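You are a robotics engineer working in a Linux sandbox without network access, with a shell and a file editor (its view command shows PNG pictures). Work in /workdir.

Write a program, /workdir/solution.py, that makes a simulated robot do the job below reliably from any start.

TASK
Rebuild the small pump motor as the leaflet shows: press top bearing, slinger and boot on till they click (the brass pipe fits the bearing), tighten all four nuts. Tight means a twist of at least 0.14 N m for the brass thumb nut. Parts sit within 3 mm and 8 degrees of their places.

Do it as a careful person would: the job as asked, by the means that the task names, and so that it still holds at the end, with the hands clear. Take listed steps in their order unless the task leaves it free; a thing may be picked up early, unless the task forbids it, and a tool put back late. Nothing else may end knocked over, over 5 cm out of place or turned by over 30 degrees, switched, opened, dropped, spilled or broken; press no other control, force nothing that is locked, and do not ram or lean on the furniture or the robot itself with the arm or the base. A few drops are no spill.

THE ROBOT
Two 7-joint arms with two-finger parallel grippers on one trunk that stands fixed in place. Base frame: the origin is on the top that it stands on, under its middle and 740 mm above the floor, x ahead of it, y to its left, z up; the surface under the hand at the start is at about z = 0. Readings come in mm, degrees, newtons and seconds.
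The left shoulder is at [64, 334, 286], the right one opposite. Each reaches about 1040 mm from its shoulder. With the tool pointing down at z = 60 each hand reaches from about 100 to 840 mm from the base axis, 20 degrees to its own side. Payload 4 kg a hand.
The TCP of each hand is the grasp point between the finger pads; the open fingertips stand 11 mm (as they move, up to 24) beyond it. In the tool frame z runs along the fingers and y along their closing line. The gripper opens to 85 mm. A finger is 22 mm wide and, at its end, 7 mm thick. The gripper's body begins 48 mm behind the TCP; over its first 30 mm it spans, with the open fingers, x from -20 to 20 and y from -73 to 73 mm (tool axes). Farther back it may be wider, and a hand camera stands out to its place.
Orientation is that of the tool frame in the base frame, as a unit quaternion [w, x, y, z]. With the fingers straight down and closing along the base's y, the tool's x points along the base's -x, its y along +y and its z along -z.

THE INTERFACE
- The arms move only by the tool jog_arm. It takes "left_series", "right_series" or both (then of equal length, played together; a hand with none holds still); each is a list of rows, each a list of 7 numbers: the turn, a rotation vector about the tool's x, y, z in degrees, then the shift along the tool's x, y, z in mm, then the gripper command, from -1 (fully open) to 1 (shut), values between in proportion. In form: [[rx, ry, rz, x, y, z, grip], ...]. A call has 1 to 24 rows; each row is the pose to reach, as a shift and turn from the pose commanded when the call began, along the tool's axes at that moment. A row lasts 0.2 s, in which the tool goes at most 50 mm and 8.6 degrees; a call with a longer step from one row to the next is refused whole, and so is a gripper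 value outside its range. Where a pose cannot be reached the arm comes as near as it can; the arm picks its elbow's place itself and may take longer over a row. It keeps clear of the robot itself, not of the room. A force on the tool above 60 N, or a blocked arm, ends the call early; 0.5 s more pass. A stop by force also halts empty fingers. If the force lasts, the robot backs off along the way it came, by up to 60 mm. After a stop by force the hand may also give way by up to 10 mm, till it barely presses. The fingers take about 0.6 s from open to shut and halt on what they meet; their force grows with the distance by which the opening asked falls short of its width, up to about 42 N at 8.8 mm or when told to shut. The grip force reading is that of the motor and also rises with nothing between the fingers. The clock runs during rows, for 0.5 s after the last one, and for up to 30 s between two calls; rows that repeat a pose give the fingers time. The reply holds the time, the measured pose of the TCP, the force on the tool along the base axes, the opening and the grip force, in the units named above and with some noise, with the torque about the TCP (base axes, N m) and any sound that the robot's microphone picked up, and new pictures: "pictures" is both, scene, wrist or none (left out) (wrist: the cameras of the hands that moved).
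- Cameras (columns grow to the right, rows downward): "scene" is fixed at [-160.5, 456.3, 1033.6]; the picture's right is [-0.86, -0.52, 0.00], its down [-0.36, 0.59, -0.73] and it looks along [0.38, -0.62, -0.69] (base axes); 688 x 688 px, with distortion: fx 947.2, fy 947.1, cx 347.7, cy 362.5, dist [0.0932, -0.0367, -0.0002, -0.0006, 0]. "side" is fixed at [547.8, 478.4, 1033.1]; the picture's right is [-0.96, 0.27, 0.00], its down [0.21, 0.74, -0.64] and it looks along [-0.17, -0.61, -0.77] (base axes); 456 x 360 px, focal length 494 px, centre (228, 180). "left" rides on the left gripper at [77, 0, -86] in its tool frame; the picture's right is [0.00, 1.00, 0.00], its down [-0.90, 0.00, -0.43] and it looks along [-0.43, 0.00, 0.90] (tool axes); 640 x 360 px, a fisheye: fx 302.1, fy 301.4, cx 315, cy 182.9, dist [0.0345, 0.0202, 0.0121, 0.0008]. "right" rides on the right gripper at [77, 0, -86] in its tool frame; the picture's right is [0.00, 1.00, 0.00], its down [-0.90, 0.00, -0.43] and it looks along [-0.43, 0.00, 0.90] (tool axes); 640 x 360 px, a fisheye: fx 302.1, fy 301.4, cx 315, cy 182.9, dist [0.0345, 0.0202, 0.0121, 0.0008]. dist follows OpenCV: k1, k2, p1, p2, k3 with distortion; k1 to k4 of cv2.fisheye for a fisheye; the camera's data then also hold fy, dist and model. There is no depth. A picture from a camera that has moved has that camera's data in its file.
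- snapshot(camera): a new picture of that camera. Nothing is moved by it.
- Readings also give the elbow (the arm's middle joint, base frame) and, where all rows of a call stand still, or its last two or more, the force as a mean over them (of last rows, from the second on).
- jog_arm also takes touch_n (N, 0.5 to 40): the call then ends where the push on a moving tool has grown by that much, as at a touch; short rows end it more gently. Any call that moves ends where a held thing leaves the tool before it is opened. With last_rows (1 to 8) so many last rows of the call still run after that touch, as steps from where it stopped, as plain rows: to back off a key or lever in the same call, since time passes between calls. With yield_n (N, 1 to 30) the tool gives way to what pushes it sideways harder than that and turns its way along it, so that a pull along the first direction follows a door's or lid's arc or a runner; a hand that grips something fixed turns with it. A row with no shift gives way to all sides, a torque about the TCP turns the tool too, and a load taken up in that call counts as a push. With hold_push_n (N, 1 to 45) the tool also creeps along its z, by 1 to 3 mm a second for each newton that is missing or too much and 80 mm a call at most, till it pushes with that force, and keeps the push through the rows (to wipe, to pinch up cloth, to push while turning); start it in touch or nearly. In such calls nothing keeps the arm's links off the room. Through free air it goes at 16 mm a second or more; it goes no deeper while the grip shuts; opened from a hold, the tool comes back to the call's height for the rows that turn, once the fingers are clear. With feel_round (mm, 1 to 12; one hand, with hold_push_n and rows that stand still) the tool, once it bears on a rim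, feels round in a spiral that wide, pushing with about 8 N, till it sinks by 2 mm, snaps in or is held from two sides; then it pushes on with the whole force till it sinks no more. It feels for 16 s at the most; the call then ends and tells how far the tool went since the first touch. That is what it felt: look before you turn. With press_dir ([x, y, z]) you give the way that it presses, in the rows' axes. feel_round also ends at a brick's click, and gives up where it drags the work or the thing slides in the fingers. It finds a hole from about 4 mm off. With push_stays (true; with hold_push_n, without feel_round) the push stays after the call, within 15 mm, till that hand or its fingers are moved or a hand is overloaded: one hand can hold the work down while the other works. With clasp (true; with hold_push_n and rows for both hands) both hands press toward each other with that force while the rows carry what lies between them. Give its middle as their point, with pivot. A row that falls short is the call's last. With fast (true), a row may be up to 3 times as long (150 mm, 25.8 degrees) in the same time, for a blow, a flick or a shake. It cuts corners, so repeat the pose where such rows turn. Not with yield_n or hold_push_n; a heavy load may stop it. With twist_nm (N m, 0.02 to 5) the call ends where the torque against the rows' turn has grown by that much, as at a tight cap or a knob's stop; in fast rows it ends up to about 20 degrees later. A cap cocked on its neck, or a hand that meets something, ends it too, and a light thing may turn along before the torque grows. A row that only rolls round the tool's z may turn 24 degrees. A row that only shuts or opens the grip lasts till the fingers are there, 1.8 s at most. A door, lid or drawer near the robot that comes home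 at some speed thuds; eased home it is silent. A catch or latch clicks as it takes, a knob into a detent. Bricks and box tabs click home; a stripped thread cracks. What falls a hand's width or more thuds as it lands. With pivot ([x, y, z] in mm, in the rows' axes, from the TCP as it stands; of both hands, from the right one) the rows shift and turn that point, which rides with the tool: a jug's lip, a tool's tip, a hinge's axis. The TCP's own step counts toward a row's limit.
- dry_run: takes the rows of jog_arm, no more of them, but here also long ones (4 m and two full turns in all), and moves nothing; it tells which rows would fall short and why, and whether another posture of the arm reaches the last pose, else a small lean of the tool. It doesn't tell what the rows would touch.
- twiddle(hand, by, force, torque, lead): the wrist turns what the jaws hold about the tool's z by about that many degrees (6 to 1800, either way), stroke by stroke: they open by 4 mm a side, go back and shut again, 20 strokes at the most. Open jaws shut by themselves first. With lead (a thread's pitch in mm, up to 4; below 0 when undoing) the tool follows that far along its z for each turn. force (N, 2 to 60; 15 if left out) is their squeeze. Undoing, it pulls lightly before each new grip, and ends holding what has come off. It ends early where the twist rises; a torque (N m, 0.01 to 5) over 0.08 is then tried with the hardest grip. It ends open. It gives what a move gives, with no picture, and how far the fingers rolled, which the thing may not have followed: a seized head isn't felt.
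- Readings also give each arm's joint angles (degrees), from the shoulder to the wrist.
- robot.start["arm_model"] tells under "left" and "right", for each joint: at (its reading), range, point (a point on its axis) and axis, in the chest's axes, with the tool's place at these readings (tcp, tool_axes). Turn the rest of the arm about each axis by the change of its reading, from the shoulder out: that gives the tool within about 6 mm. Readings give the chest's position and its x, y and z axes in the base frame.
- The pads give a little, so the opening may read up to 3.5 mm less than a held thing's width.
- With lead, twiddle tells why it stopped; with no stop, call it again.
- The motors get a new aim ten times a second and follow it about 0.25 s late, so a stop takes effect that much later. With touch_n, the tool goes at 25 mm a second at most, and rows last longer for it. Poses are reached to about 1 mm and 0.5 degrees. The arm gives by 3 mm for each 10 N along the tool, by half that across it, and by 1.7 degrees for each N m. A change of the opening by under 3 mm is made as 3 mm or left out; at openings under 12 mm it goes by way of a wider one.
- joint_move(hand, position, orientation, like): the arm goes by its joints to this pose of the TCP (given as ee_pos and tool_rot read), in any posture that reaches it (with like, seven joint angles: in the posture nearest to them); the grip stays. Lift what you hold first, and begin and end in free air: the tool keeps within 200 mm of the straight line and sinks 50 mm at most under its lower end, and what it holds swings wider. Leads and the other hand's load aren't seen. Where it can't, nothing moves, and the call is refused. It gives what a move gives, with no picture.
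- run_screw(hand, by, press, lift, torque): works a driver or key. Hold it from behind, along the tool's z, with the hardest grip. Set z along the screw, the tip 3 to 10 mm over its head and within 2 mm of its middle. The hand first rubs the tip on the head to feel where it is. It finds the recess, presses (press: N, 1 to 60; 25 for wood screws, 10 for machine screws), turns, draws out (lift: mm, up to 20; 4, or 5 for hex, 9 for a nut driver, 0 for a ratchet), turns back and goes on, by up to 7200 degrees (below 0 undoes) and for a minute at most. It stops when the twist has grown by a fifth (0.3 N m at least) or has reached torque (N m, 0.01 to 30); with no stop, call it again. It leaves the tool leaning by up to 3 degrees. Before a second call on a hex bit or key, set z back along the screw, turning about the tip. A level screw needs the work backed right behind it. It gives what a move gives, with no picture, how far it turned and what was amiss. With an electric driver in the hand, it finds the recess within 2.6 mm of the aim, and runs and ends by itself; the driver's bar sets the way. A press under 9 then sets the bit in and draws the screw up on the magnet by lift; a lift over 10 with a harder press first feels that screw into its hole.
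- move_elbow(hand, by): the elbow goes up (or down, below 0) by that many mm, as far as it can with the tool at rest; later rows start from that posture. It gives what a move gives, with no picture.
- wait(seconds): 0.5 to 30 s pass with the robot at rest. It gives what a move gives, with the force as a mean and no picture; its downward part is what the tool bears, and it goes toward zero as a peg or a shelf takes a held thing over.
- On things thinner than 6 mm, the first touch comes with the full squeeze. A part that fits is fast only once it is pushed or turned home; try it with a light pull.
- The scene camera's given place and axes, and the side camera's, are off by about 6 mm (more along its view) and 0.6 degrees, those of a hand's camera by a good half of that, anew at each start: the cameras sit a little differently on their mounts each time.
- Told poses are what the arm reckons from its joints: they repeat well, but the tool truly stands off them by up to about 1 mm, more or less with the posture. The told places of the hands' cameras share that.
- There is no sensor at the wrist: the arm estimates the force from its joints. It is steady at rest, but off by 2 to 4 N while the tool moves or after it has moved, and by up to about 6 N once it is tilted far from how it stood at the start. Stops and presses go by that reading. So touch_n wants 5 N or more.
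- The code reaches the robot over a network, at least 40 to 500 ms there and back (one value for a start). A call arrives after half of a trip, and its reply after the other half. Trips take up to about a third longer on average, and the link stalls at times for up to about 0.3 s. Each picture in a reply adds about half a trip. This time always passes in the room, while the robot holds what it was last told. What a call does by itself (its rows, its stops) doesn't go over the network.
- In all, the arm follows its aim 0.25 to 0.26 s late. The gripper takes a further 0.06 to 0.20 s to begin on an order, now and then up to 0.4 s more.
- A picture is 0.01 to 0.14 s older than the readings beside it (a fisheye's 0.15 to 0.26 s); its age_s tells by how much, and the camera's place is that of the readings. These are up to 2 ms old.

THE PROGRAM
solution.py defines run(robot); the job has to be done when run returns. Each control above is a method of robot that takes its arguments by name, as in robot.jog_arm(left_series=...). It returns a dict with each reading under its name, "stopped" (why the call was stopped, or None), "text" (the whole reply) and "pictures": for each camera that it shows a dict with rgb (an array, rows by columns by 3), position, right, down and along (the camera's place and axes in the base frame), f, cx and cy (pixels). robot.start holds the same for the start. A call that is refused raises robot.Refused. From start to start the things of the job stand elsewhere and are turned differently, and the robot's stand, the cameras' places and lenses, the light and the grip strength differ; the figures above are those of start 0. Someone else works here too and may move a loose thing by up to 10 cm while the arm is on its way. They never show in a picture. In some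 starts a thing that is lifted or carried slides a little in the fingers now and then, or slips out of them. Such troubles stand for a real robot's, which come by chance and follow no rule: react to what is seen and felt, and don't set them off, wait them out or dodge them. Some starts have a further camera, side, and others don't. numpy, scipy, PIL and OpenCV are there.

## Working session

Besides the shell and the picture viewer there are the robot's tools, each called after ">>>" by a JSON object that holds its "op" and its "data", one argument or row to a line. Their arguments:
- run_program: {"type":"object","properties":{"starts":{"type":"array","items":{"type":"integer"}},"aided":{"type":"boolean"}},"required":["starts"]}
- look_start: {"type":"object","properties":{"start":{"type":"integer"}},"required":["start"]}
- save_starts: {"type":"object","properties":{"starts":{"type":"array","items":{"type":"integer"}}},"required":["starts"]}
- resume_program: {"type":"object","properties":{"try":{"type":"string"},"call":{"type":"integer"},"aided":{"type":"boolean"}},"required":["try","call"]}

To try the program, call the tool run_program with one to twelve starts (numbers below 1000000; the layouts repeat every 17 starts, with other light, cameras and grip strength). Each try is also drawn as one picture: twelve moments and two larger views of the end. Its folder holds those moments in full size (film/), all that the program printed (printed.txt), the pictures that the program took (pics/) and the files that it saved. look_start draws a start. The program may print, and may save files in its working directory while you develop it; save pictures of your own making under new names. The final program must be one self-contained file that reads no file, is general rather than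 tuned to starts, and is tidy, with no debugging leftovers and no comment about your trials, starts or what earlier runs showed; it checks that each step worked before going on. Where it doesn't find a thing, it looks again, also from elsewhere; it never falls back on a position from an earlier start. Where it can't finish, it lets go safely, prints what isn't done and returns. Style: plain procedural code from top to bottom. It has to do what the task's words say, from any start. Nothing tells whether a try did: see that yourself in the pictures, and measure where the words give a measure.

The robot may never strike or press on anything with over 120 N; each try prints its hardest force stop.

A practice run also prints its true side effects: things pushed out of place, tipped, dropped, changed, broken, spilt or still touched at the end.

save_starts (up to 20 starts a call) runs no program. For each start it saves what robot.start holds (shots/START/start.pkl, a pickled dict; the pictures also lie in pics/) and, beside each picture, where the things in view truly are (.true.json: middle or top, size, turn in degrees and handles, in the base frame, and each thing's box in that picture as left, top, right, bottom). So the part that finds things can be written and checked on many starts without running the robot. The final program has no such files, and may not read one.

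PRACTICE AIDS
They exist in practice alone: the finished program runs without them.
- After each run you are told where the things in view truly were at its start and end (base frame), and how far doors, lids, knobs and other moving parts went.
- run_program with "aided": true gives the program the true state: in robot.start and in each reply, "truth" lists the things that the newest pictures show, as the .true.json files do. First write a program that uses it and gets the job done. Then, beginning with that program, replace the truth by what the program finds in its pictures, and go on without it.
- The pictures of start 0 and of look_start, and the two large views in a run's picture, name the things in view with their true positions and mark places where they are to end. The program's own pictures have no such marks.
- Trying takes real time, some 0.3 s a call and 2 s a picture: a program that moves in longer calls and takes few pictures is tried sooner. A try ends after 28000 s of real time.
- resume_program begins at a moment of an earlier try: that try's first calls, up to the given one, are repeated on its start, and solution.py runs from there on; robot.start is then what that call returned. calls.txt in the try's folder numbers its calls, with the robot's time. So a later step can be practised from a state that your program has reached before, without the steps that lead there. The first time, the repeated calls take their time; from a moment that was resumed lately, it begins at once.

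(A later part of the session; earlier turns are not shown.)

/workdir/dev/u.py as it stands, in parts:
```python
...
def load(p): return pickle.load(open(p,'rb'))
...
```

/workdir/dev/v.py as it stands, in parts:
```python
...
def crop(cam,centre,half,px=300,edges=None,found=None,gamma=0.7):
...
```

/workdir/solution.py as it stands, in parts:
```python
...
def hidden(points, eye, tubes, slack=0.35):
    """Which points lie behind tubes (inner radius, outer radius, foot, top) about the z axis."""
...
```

```bash
cd /workdir; cmp solution.py dev/final_v11.py && echo same; for s in 221 223 225 226; do echo == $s; cat runs/040_start$s/printed.txt; ls runs/040_start$s/film | tr '\n' ' '; echo; done; python3 - <<'E'
from PIL import Image
ims=[Image.open('runs/040_start%d/film.png'%s).convert('RGB') for s in (221,223,225,226)]
print([i.size for i in ims])
E
grep -c . runs/040_start221/calls.txt; grep -iE "click|crack|thud|twiddle" runs/040_start221/calls.txt | cut -c1-260 | head -20
```

```text
same
== 221
The motor is rebuilt.
00_0s.png 01_58s.png 02_109s.png 03_172s.png 04_274s.png 05_424s.png 06_583s.png 07_806s.png 08_1073s.png 09_1379s.png 10_1713s.png 11_2004s.png 
== 223
The motor is rebuilt.
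00_0s.png 01_43s.png 02_112s.png 03_157s.png 04_220s.png 05_348s.png 06_476s.png 07_726s.png 08_941s.png 09_1136s.png 10_1545s.png 11_1782s.png 
== 225
The motor is rebuilt.
00_0s.png 01_41s.png 02_108s.png 03_149s.png 04_214s.png 05_311s.png 06_498s.png 07_736s.png 08_981s.png 09_1189s.png 10_1530s.png 11_1758s.png 
== 226
The motor is rebuilt.
00_0s.png 01_40s.png 02_121s.png 03_192s.png 04_266s.png 05_368s.png 06_512s.png 07_705s.png 08_1032s.png 09_1385s.png 10_1617s.png 11_1868s.png 
[(1280, 1000), (1280, 1000), (1280, 1000), (1280, 1000)]
613
397 918.3 s twiddle
398 974.5 s twiddle
416 1073.2 s twiddle
417 1117.1 s twiddle
435 1222.1 s twiddle
436 1278.5 s twiddle
453 1379.2 s twiddle
454 1424.2 s twiddle
461 1496.5 s twiddle
468 1572.0 s twiddle
475 1643.7 s twiddle
482 1712.9 s twiddle
489 1735.0 s twiddle
496 1757.0 s twiddle
503 1783.0 s twiddle
```

View /workdir/runs/040_start221/film.png

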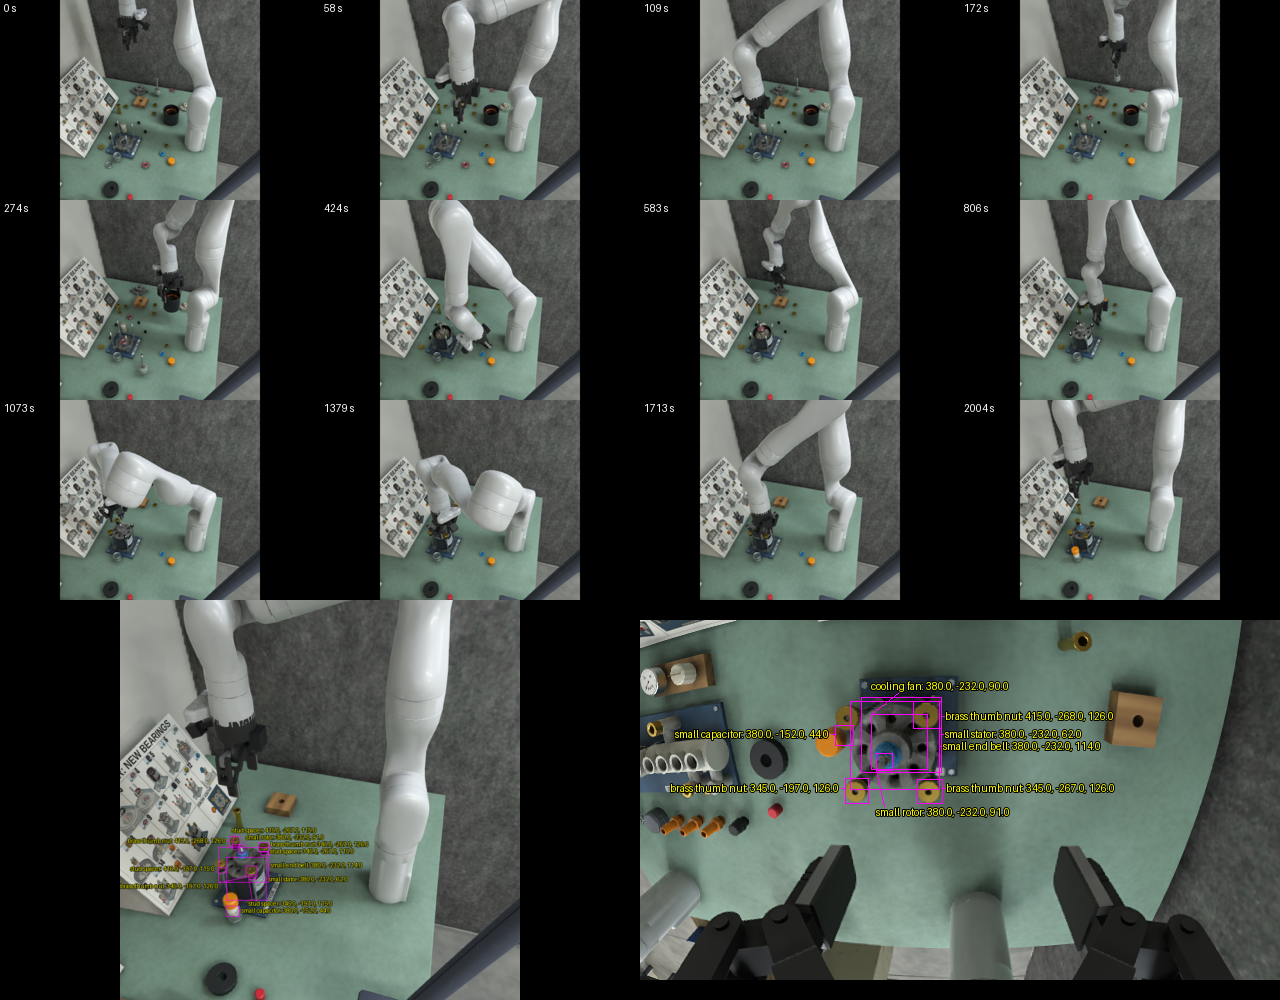

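>>> {"op": "run_program", "data": {
  "starts": [227,228,229]
}}

```text
start 227: the program ran to its end; ended at 2170 s after 702 calls; force stops 0; side effects: none; picture: runs/041_start227/film.png
truly, at the start (base frame, mm): wave spring middle [118.0, -192.0, 4.0], turned -155.0 degrees; small ball bearing middle [269.0, -269.0, 5.0], turned -161.0 degrees; small stator middle [181.0, -560.0, 40.0], turned 96.0 degrees; small rotor middle [461.0, -619.0, 69.0], turned 7.0 degrees; cooling fan middle [247.0, -659.0, 14.0], turned 71.0 degrees; brass shaft sleeve middle [314.0, -446.0, 6.0], turned -125.0 degrees; small end bell middle [350.0, -637.0, 16.0], turned -90.0 degrees; stud spacer middle [145.0, -342.0, 5.0], turned 161.0 degrees; stud spacer middle [322.0, -140.0, 5.0], turned 82.0 degrees; stud spacer middle [290.0, -74.0, 5.0], turned -115.0 degrees; stud spacer middle [228.0, -330.0, 5.0], turned -168.0 degrees; small capacitor middle [298.0, -218.0, 32.0], turned 78.0 degrees; small ball bearing middle [184.0, -219.0, 5.0], turned 46.0 degrees; brass thumb nut middle [536.0, -674.0, 7.0], turned 26.0 degrees; brass thumb nut middle [122.0, -447.0, 7.0], turned 15.0 degrees; brass thumb nut middle [480.0, -493.0, 7.0], turned 148.0 degrees
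truly, at the end (base frame, mm): wave spring middle [380.0, -232.0, 18.0], turned -174.0 degrees; small ball bearing middle [380.0, -232.0, 26.0], turned 174.0 degrees; small stator middle [380.0, -232.0, 62.0], turned -89.0 degrees; small rotor middle [380.0, -232.0, 91.0], turned 2.0 degrees; cooling fan middle [380.0, -232.0, 90.0], turned 76.0 degrees; brass shaft sleeve middle [380.0, -232.0, 110.0], turned -50.0 degrees; small end bell middle [380.0, -232.0, 114.0], turned 180.0 degrees; stud spacer middle [345.0, -197.0, 115.0], turned -161.0 degrees; stud spacer middle [415.0, -197.0, 115.0], turned -116.0 degrees; stud spacer middle [344.0, -267.0, 115.0], turned -175.0 degrees; stud spacer middle [415.0, -268.0, 115.0], turned -106.0 degrees; small capacitor middle [380.0, -152.0, 44.0], turned 153.0 degrees; small ball bearing middle [380.0, -232.0, 120.0], turned -7.0 degrees; brass thumb nut middle [345.0, -197.0, 126.0], turned 138.0 degrees; brass thumb nut middle [345.0, -267.0, 126.0], turned -30.0 degrees; brass thumb nut middle [415.0, -268.0, 126.0], turned 115.0 degrees
Trouble: the slinger is no longer where it was.
The slinger is at (366, -412), 0 mm over the bench and tilted by 0 degrees.
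Trouble: the boot slipped out of the fingers.
The boot is at (469, -115), 0 mm over the bench and tilted by 0 degrees.
The motor is rebuilt.

start 228: the program ran to its end; ended at 2193 s after 637 calls; force stops 0; side effects: none; picture: runs/041_start228/film.png
truly, at the start (base frame, mm): wave spring middle [232.0, -145.0, 4.0], turned 143.0 degrees; small ball bearing middle [302.0, -504.0, 5.0], turned -165.0 degrees; small stator middle [51.0, -553.0, 40.0], turned -121.0 degrees; small rotor middle [483.0, -610.0, 69.0], turned -12.0 degrees; cooling fan middle [360.0, -363.0, 14.0], turned -32.0 degrees; brass shaft sleeve middle [508.0, -489.0, 6.0], turned 65.0 degrees; small end bell middle [332.0, -654.0, 16.0], turned 42.0 degrees; stud spacer middle [292.0, -155.0, 5.0], turned 178.0 degrees; stud spacer middle [266.0, -226.0, 5.0], turned -63.0 degrees; stud spacer middle [380.0, -113.0, 5.0], turned 135.0 degrees; stud spacer middle [185.0, -271.0, 5.0], turned -91.0 degrees; small capacitor middle [184.0, -216.0, 32.0], turned 157.0 degrees; small ball bearing middle [457.0, -305.0, 5.0], turned -87.0 degrees; brass thumb nut middle [463.0, -454.0, 7.0], turned 15.0 degrees; brass thumb nut middle [153.0, -596.0, 7.0], turned -137.0 degrees; brass thumb nut middle [172.0, -328.0, 7.0], turned -160.0 degrees
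truly, at the end (base frame, mm): wave spring middle [380.0, -232.0, 18.0], turned 122.0 degrees; small ball bearing middle [380.0, -232.0, 26.0], turned 180.0 degrees; small stator middle [380.0, -232.0, 62.0], turned -89.0 degrees; small rotor middle [380.0, -232.0, 91.0], turned -4.0 degrees; cooling fan middle [380.0, -232.0, 90.0], turned 29.0 degrees; brass shaft sleeve middle [380.0, -232.0, 110.0], turned -81.0 degrees; small end bell middle [380.0, -232.0, 114.0], turned 0.0 degrees; stud spacer middle [415.0, -267.0, 115.0], turned -145.0 degrees; stud spacer middle [415.0, -197.0, 115.0], turned 107.0 degrees; stud spacer middle [345.0, -267.0, 115.0], turned -4.0 degrees; stud spacer middle [345.0, -197.0, 115.0], turned 9.0 degrees; small capacitor middle [380.0, -152.0, 44.0], turned -100.0 degrees; small ball bearing middle [380.0, -232.0, 120.0], turned -115.0 degrees; brass thumb nut middle [345.0, -267.0, 126.0], turned -63.0 degrees; brass thumb nut middle [345.0, -197.0, 126.0], turned -114.0 degrees; brass thumb nut middle [415.0, -268.0, 126.0], turned 114.0 degrees
Trouble: the sleeve is no longer where it was.
The sleeve is at (486, -569), 0 mm over the bench and tilted by 0 degrees.
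The motor is rebuilt.

start 229: the program ran to its end; ended at 1869 s after 606 calls; force stops 0; side effects: none; picture: runs/041_start229/film.png
truly, at the start (base frame, mm): wave spring middle [182.0, -315.0, 4.0], turned -2.0 degrees; small ball bearing middle [222.0, -265.0, 5.0], turned 118.0 degrees; small stator middle [-19.0, -471.0, 40.0], turned 72.0 degrees; small rotor middle [354.0, -158.0, 69.0], turned -114.0 degrees; cooling fan middle [228.0, -419.0, 14.0], turned -174.0 degrees; brass shaft sleeve middle [416.0, -525.0, 6.0], turned 168.0 degrees; small end bell middle [219.0, -617.0, 16.0], turned -114.0 degrees; stud spacer middle [256.0, -496.0, 5.0], turned -108.0 degrees; stud spacer middle [434.0, -469.0, 5.0], turned 28.0 degrees; stud spacer middle [170.0, -478.0, 5.0], turned 34.0 degrees; stud spacer middle [425.0, -418.0, 5.0], turned -117.0 degrees; small capacitor middle [308.0, -435.0, 32.0], turned 130.0 degrees; small ball bearing middle [99.0, -597.0, 5.0], turned -138.0 degrees; brass thumb nut middle [375.0, -512.0, 7.0], turned 101.0 degrees; brass thumb nut middle [124.0, -152.0, 7.0], turned -98.0 degrees; brass thumb nut middle [138.0, -382.0, 7.0], turned 61.0 degrees
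truly, at the end (base frame, mm): wave spring middle [331.0, -282.0, 18.0], turned -38.0 degrees; small ball bearing middle [330.0, -282.0, 26.0], turned -27.0 degrees; small stator middle [330.0, -283.0, 62.0], turned -90.0 degrees; small rotor middle [330.0, -282.0, 91.0], turned -114.0 degrees; cooling fan middle [330.0, -282.0, 90.0], turned -114.0 degrees; brass shaft sleeve middle [330.0, -282.0, 110.0], turned -31.0 degrees; small end bell middle [330.0, -282.0, 114.0], turned -91.0 degrees; stud spacer middle [294.0, -317.0, 115.0], turned -167.0 degrees; stud spacer middle [365.0, -318.0, 115.0], turned -113.0 degrees; stud spacer middle [295.0, -247.0, 115.0], turned 99.0 degrees; stud spacer middle [365.0, -247.0, 115.0], turned 47.0 degrees; small capacitor middle [330.0, -202.0, 44.0], turned -139.0 degrees; brass thumb nut middle [365.0, -318.0, 126.0], turned 29.0 degrees; brass thumb nut middle [295.0, -317.0, 126.0], turned 141.0 degrees; brass thumb nut middle [365.0, -247.0, 126.0], turned -137.0 degrees; brass thumb nut middle [295.0, -247.0, 126.0], turned -150.0 degrees
The motor is rebuilt.
```

```bash
cd /workdir; cmp solution.py dev/final_v11.py && echo same; python3 - <<'E'
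from PIL import Image, ImageDraw
import glob
runs=['040_start223','040_start225','040_start226','041_start227','041_start228','041_start229']
W=Image.new('RGB',(1280,1080))
for i,r in enumerate(runs):
    im=Image.open('runs/%s/film.png'%r).convert('RGB').crop((640,620,1280,980))
    ImageDraw.Draw(im).text((5,5),r,fill=(255,0,0))
    W.paste(im,(640*(i%2),360*(i//2)))
W.save('dev/ends.png')
for r in ['040_start221']+runs:
    p=sorted(glob.glob('runs/%s/pics/*right.png'%r)); print(r,len(p),p[-8:])
E
grep -n "def tighten" -A42 solution.py; grep -n "clicked" solution.py; tail -50 solution.py
```

```text
same
040_start221 134 ['runs/040_start221/pics/637_right.png', 'runs/040_start221/pics/640_right.png', 'runs/040_start221/pics/643_right.png', 'runs/040_start221/pics/650_right.png', 'runs/040_start221/pics/653_right.png', 'runs/040_start221/pics/658_right.png', 'runs/040_start221/pics/664_right.png', 'runs/040_start221/pics/677_right.png']
040_start223 134 ['runs/040_start223/pics/630_right.png', 'runs/040_start223/pics/633_right.png', 'runs/040_start223/pics/641_right.png', 'runs/040_start223/pics/644_right.png', 'runs/040_start223/pics/649_right.png', 'runs/040_start223/pics/654_right.png', 'runs/040_start223/pics/662_right.png', 'runs/040_start223/pics/674_right.png']
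040_start225 127 ['runs/040_start225/pics/608_right.png', 'runs/040_start225/pics/611_right.png', 'runs/040_start225/pics/617_right.png', 'runs/040_start225/pics/626_right.png', 'runs/040_start225/pics/629_right.png', 'runs/040_start225/pics/634_right.png', 'runs/040_start225/pics/640_right.png', 'runs/040_start225/pics/652_right.png']
040_start226 133 ['runs/040_start226/pics/644_right.png', 'runs/040_start226/pics/647_right.png', 'runs/040_start226/pics/652_right.png', 'runs/040_start226/pics/661_right.png', 'runs/040_start226/pics/664_right.png', 'runs/040_start226/pics/669_right.png', 'runs/040_start226/pics/675_right.png', 'runs/040_start226/pics/687_right.png']
041_start227 157 ['runs/041_start227/pics/728_right.png', 'runs/041_start227/pics/732_right.png', 'runs/041_start227/pics/735_right.png', 'runs/041_start227/pics/740_right.png', 'runs/041_start227/pics/743_right.png', 'runs/041_start227/pics/747_right.png', 'runs/041_start227/pics/753_right.png', 'runs/041_start227/pics/765_right.png']
041_start228 141 ['runs/041_start228/pics/659_right.png', 'runs/041_start228/pics/662_right.png', 'runs/041_start228/pics/669_right.png', 'runs/041_start228/pics/672_right.png', 'runs/041_start228/pics/677_right.png', 'runs/041_start228/pics/682_right.png', 'runs/041_start228/pics/690_right.png', 'runs/041_start228/pics/702_right.png']
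041_start229 130 ['runs/041_start229/pics/621_right.png', 'runs/041_start229/pics/624_right.png', 'runs/041_start229/pics/631_right.png', 'runs/041_start229/pics/634_right.png', 'runs/041_start229/pics/638_right.png', 'runs/041_start229/pics/643_right.png', 'runs/041_start229/pics/652_right.png', 'runs/041_start229/pics/663_right.png']
2025:def tighten_nuts():
2026-    """Tightens the nuts crosswise, round after round, until none of them turns any more."""
2027-    firm = 0
2028-    for stud in [STUDS[i] for i in (0, 2, 1, 3)] * 4:
2029-        pose = raised(grasp_pose(resting('nut', on_jig(*stud)[:2]), stud_heading(stud), 0), 120.5)
2030-        travel(raised(pose, 45), 2 * GRIPS['nut'][0] + 11)
2031-        move(raised(pose, 14))
2032-        move(pose, step=4, touch_n=9)
2033-        rolled, tight = screw(3000)
2034-        if not (inspect('nut', stud, 120, here()[3]) and tight):
2035-            raise Trouble('a nut does not tighten')
2036-        firm = firm + 1 if rolled < 25 else 1
2037-        if firm == 4:
2038-            return
2039-    raise Trouble('the nuts keep turning')
2040-
2041-
2042-def press_slinger():
2043-    """Presses the slinger once more where it has not clicked yet."""
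2044-    if 'slinger' not in S.clicked:
2045-        slinger = resting('slinger', S.jig[:2])
2046-        pose = raised(grasp_pose(slinger, 0, 0), 131.5)
2047-        travel(raised(pose, 45), 28)
2048-        move(pose, step=4, touch_n=9)
2049-        close_on(slinger)
2050-        clicked = push_home()
2051-        grip(28)
2052-        move(raised(here(), 50), step=15)
2053-        if not clicked:
2054-            raise Trouble('the slinger did not click')
2055-
2056-
2057-def press_boot():
2058-    if not press_top(CUP, 83.5, 90):
2059-        raise Trouble('the boot did not click')
2060-
2061-
2062-# Each step: what it does, its function and that function's arguments.
2063-STEPS = [
2064-    ('clear the room round the jig', clear_the_jig),
2065-    ('fit the wave spring', fit, 'spring', (0, 0), 27, 26, 14),
2066-    ('fit the bottom bearing', fit, 'bearing', (0, 0), 27, 24.5, 22),
2067-    ('fit the stator', fit, 'stator', (0, 0), STUD_TOP, 22, 22),
1844:    start, clicked, count = here(), False, 0
1846:    while not clicked and count < 10 and S.reply['right_ft_force'][2] < 36:
1847:        clicked, count = 'snap' in str(shift_by(step).get('heard')), count + 1
1849:    return clicked
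1853:    """Presses with the shut fingertips on what stands at a point of the jig. Returns whether it clicked."""
1860:    clicked = abs(here()[2] - pose[2]) < 4 and push_home()
1862:    return clicked
1962:                S.clicked.append(kind)
2043:    """Presses the slinger once more where it has not clicked yet."""
2044:    if 'slinger' not in S.clicked:
2050:        clicked = push_home()
2053:        if not clicked:
2120:                   fitted=[], seated=[], clicked=[], tip=np.zeros(2))
    if not S.held:
        grip(min(85, opening() + 8))
    low = min(load_points(*tool())[:, 2].min(), here()[2] - 25) - S.bench
    over_jig = np.linalg.norm(here()[:2] - S.jig[:2]) < 110
    rise = (SHAFT_TOP + 15 if over_jig else 70) - low
    if rise > 0 and jog(raised(here(), rise), step=5, touch_n=15) and S.held:
        let_go()
        jog(raised(here(), rise), step=5, touch_n=15)
    if S.held:
        set_aside()


def attempt(step, *arguments):
    """Does a step. After a trouble it gets clear, looks the bench over anew and tries again, till it gets no further."""
    S.refused, S.beyond, troubles = [], [], Counter()
    while True:
        try:
            if troubles:
                get_clear()
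                survey([])
            return step(*arguments)
        except (Trouble, ArithmeticError, LookupError, TypeError, ValueError, cv2.error) as trouble:
            print('Trouble: %s.' % trouble)
            troubles[str(trouble)] += 1
            if sum(troubles.values()) > 8 or 'not found' in str(trouble) and troubles[str(trouble)] > 2:
                raise Trouble(trouble) from None


def run(robot):
    vars(S).update(robot=robot, reply=robot.start, mount=np.zeros(6), heights=None, bare=None, wall=-999, held=None,
                   pipe=None, home=None, width=85, centres=[], loose=[], let_down=[], refused=[], beyond=[], trail=[],
                   fitted=[], seated=[], clicked=[], tip=np.zeros(2))
    S.aim, S.aim_axes = tool()
    read_arm(robot.start)
    steps = list(STEPS)
    try:
        survey(find_jig())
        while steps:
            attempt(*steps[0][1:])
            steps.pop(0)
    except Trouble as trouble:
        print('Stopped: %s. Not done: %s.' % (trouble, '; '.join(step[0] for step in steps)))
    try:
        if S.heights is not None:
            get_clear()
            view_from([*(S.jig[:2] + [0, -60]), 300, 0, 0])
    except Trouble as trouble:
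        print('The hand could not be drawn clear: %s.' % trouble)
    if not steps:
        print('The motor is rebuilt.')
```

View /workdir/dev/ends.png

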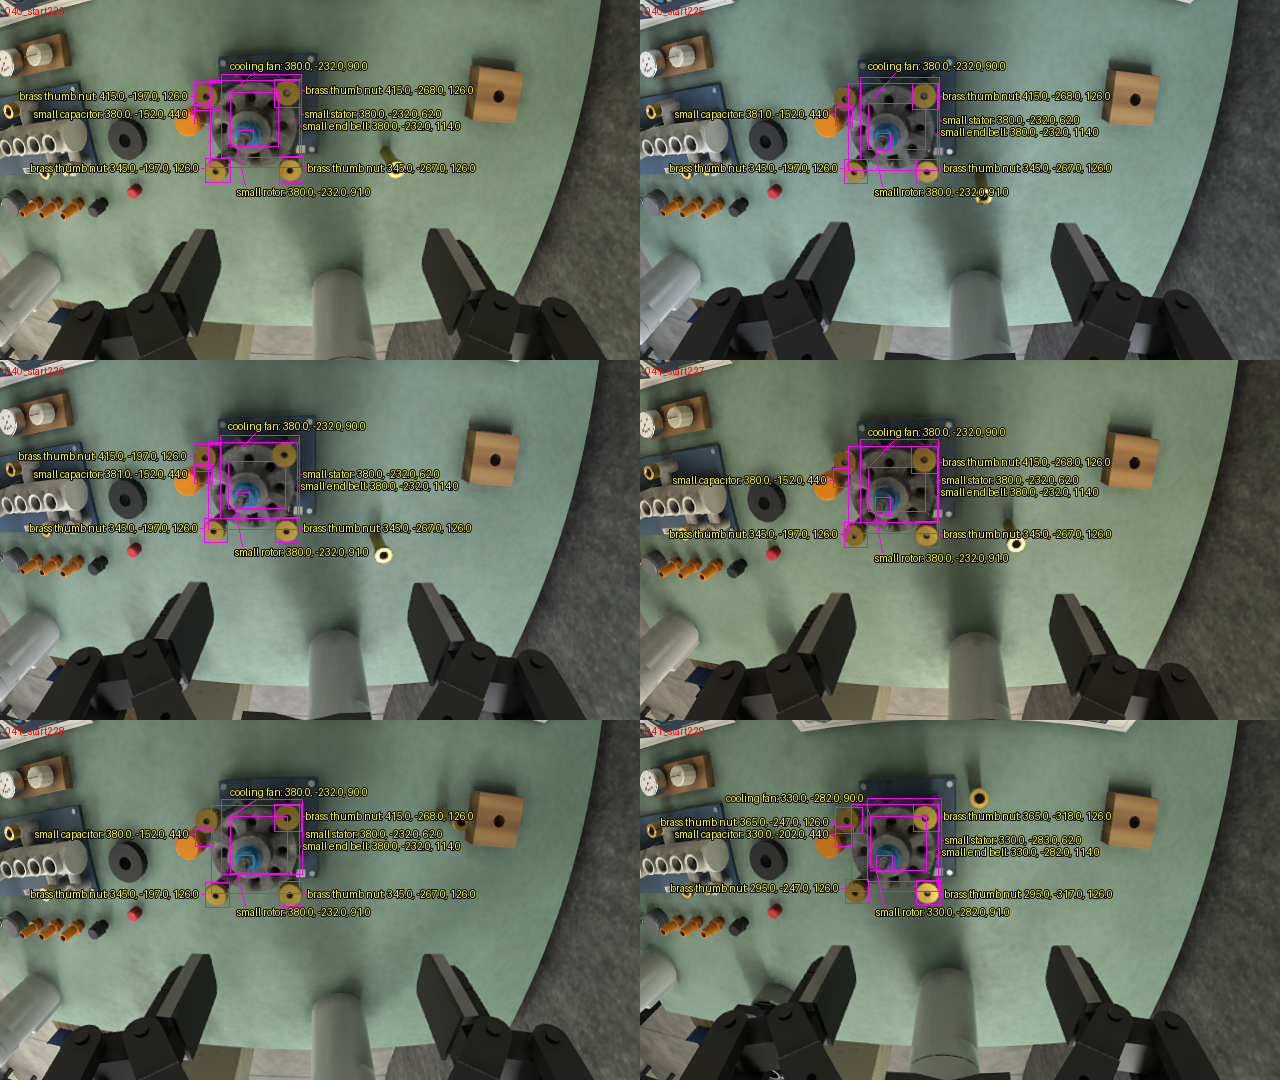

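```bash
cd /workdir; python3 - <<'E'
from PIL import Image, ImageDraw
import glob, json, numpy as np
def near(run,jig):
    out=[]
    for p in sorted(glob.glob('runs/%s/pics/*right.png'%run)):
        j=json.load(open(p[:-4]+'.json')); pos=np.array(j['position'])
        if np.linalg.norm(pos[:2]-jig)<110 and pos[2]<330: out.append(p)
    return out
W=Image.new('RGB',(1600,1120))
for k,(run,jig,lo,hi) in enumerate((('040_start223',(380,-232),170,330),('041_start229',(330,-282),500,610))):
    ps=[p for p in near(run,jig) if lo<int(p.split('/')[-1][:3])<hi]; print(run,[p.split('/')[-1][:3] for p in ps])
    ps=[ps[i] for i in np.linspace(0,len(ps)-1,min(10,len(ps))).round().astype(int)]
    for i,p in enumerate(ps):
        im=Image.open(p).convert('RGB').crop((155,50,475,330)); ImageDraw.Draw(im).text((4,4),run[-3:]+' '+p.split('/')[-1][:3],fill=(255,0,0))
        W.paste(im,(320*(i%5),280*(i//5+2*k)))
W.save('dev/hidden.png')
E
grep -n "def screw" -A16 solution.py
```

```text
040_start223 ['174', '193', '219', '226', '237', '243', '254', '261', '289', '310', '316', '320', '324', '328']
041_start229 ['503', '511', '519', '527', '534', '542', '549', '557', '564', '589', '599']
1920:def screw(degrees):
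1921-    """Turns the nut between the fingers by that much, or until it is tight. Returns how far, and whether it is."""
1922-    rolled, tight, S.held = 0, False, None
1923-    for _ in range(8):
1924-        if tight or rolled > degrees - 20:
1925-            break
1926-        reply = call('twiddle', hand='right', by=min(degrees - rolled, 1800), lead=PITCH, torque=0.2)
1927-        rolled, tight = rolled + reply['fingers rolled'], 'torque asked' in str(reply['stopped'])
1928-    S.width = opening()
1929-    return rolled, tight
1930-
1931-
1932-def stud_heading(stud):
1933-    return wrap(bearing_of(stud) + 90, 180)
1934-
1935-
1936-# ---------------------------------------------------------------- the steps of the leaflet
```

View /workdir/dev/hidden.png

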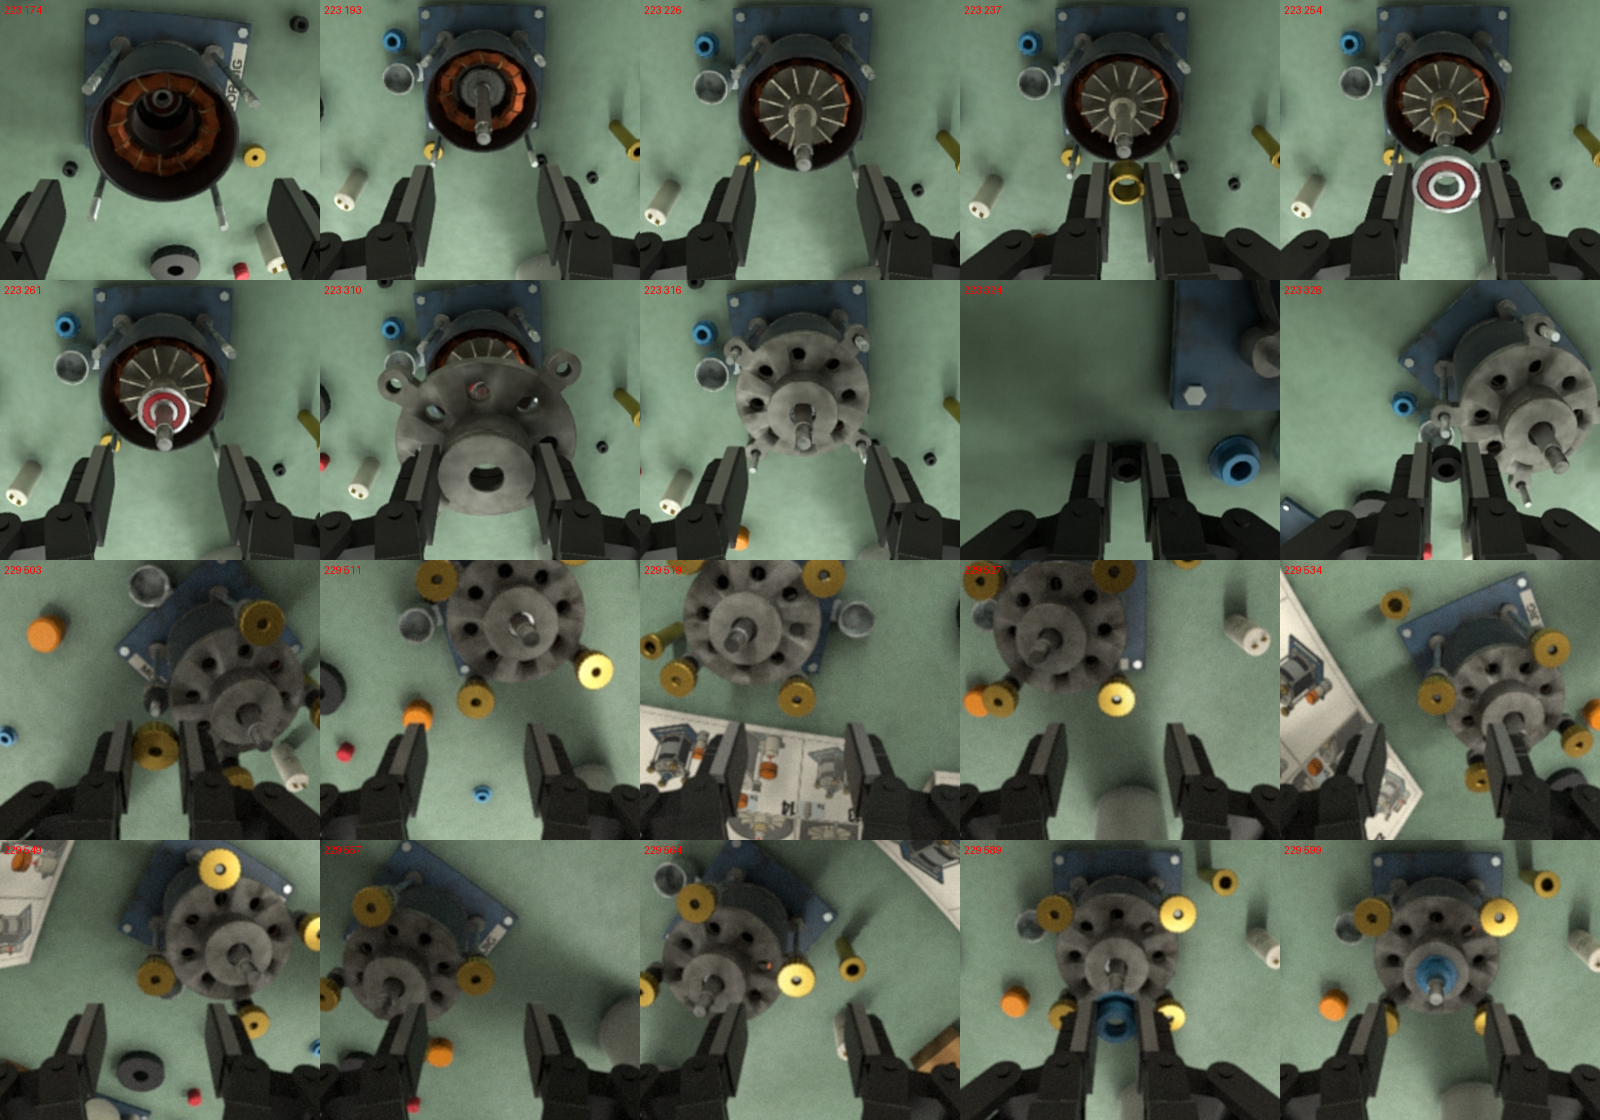

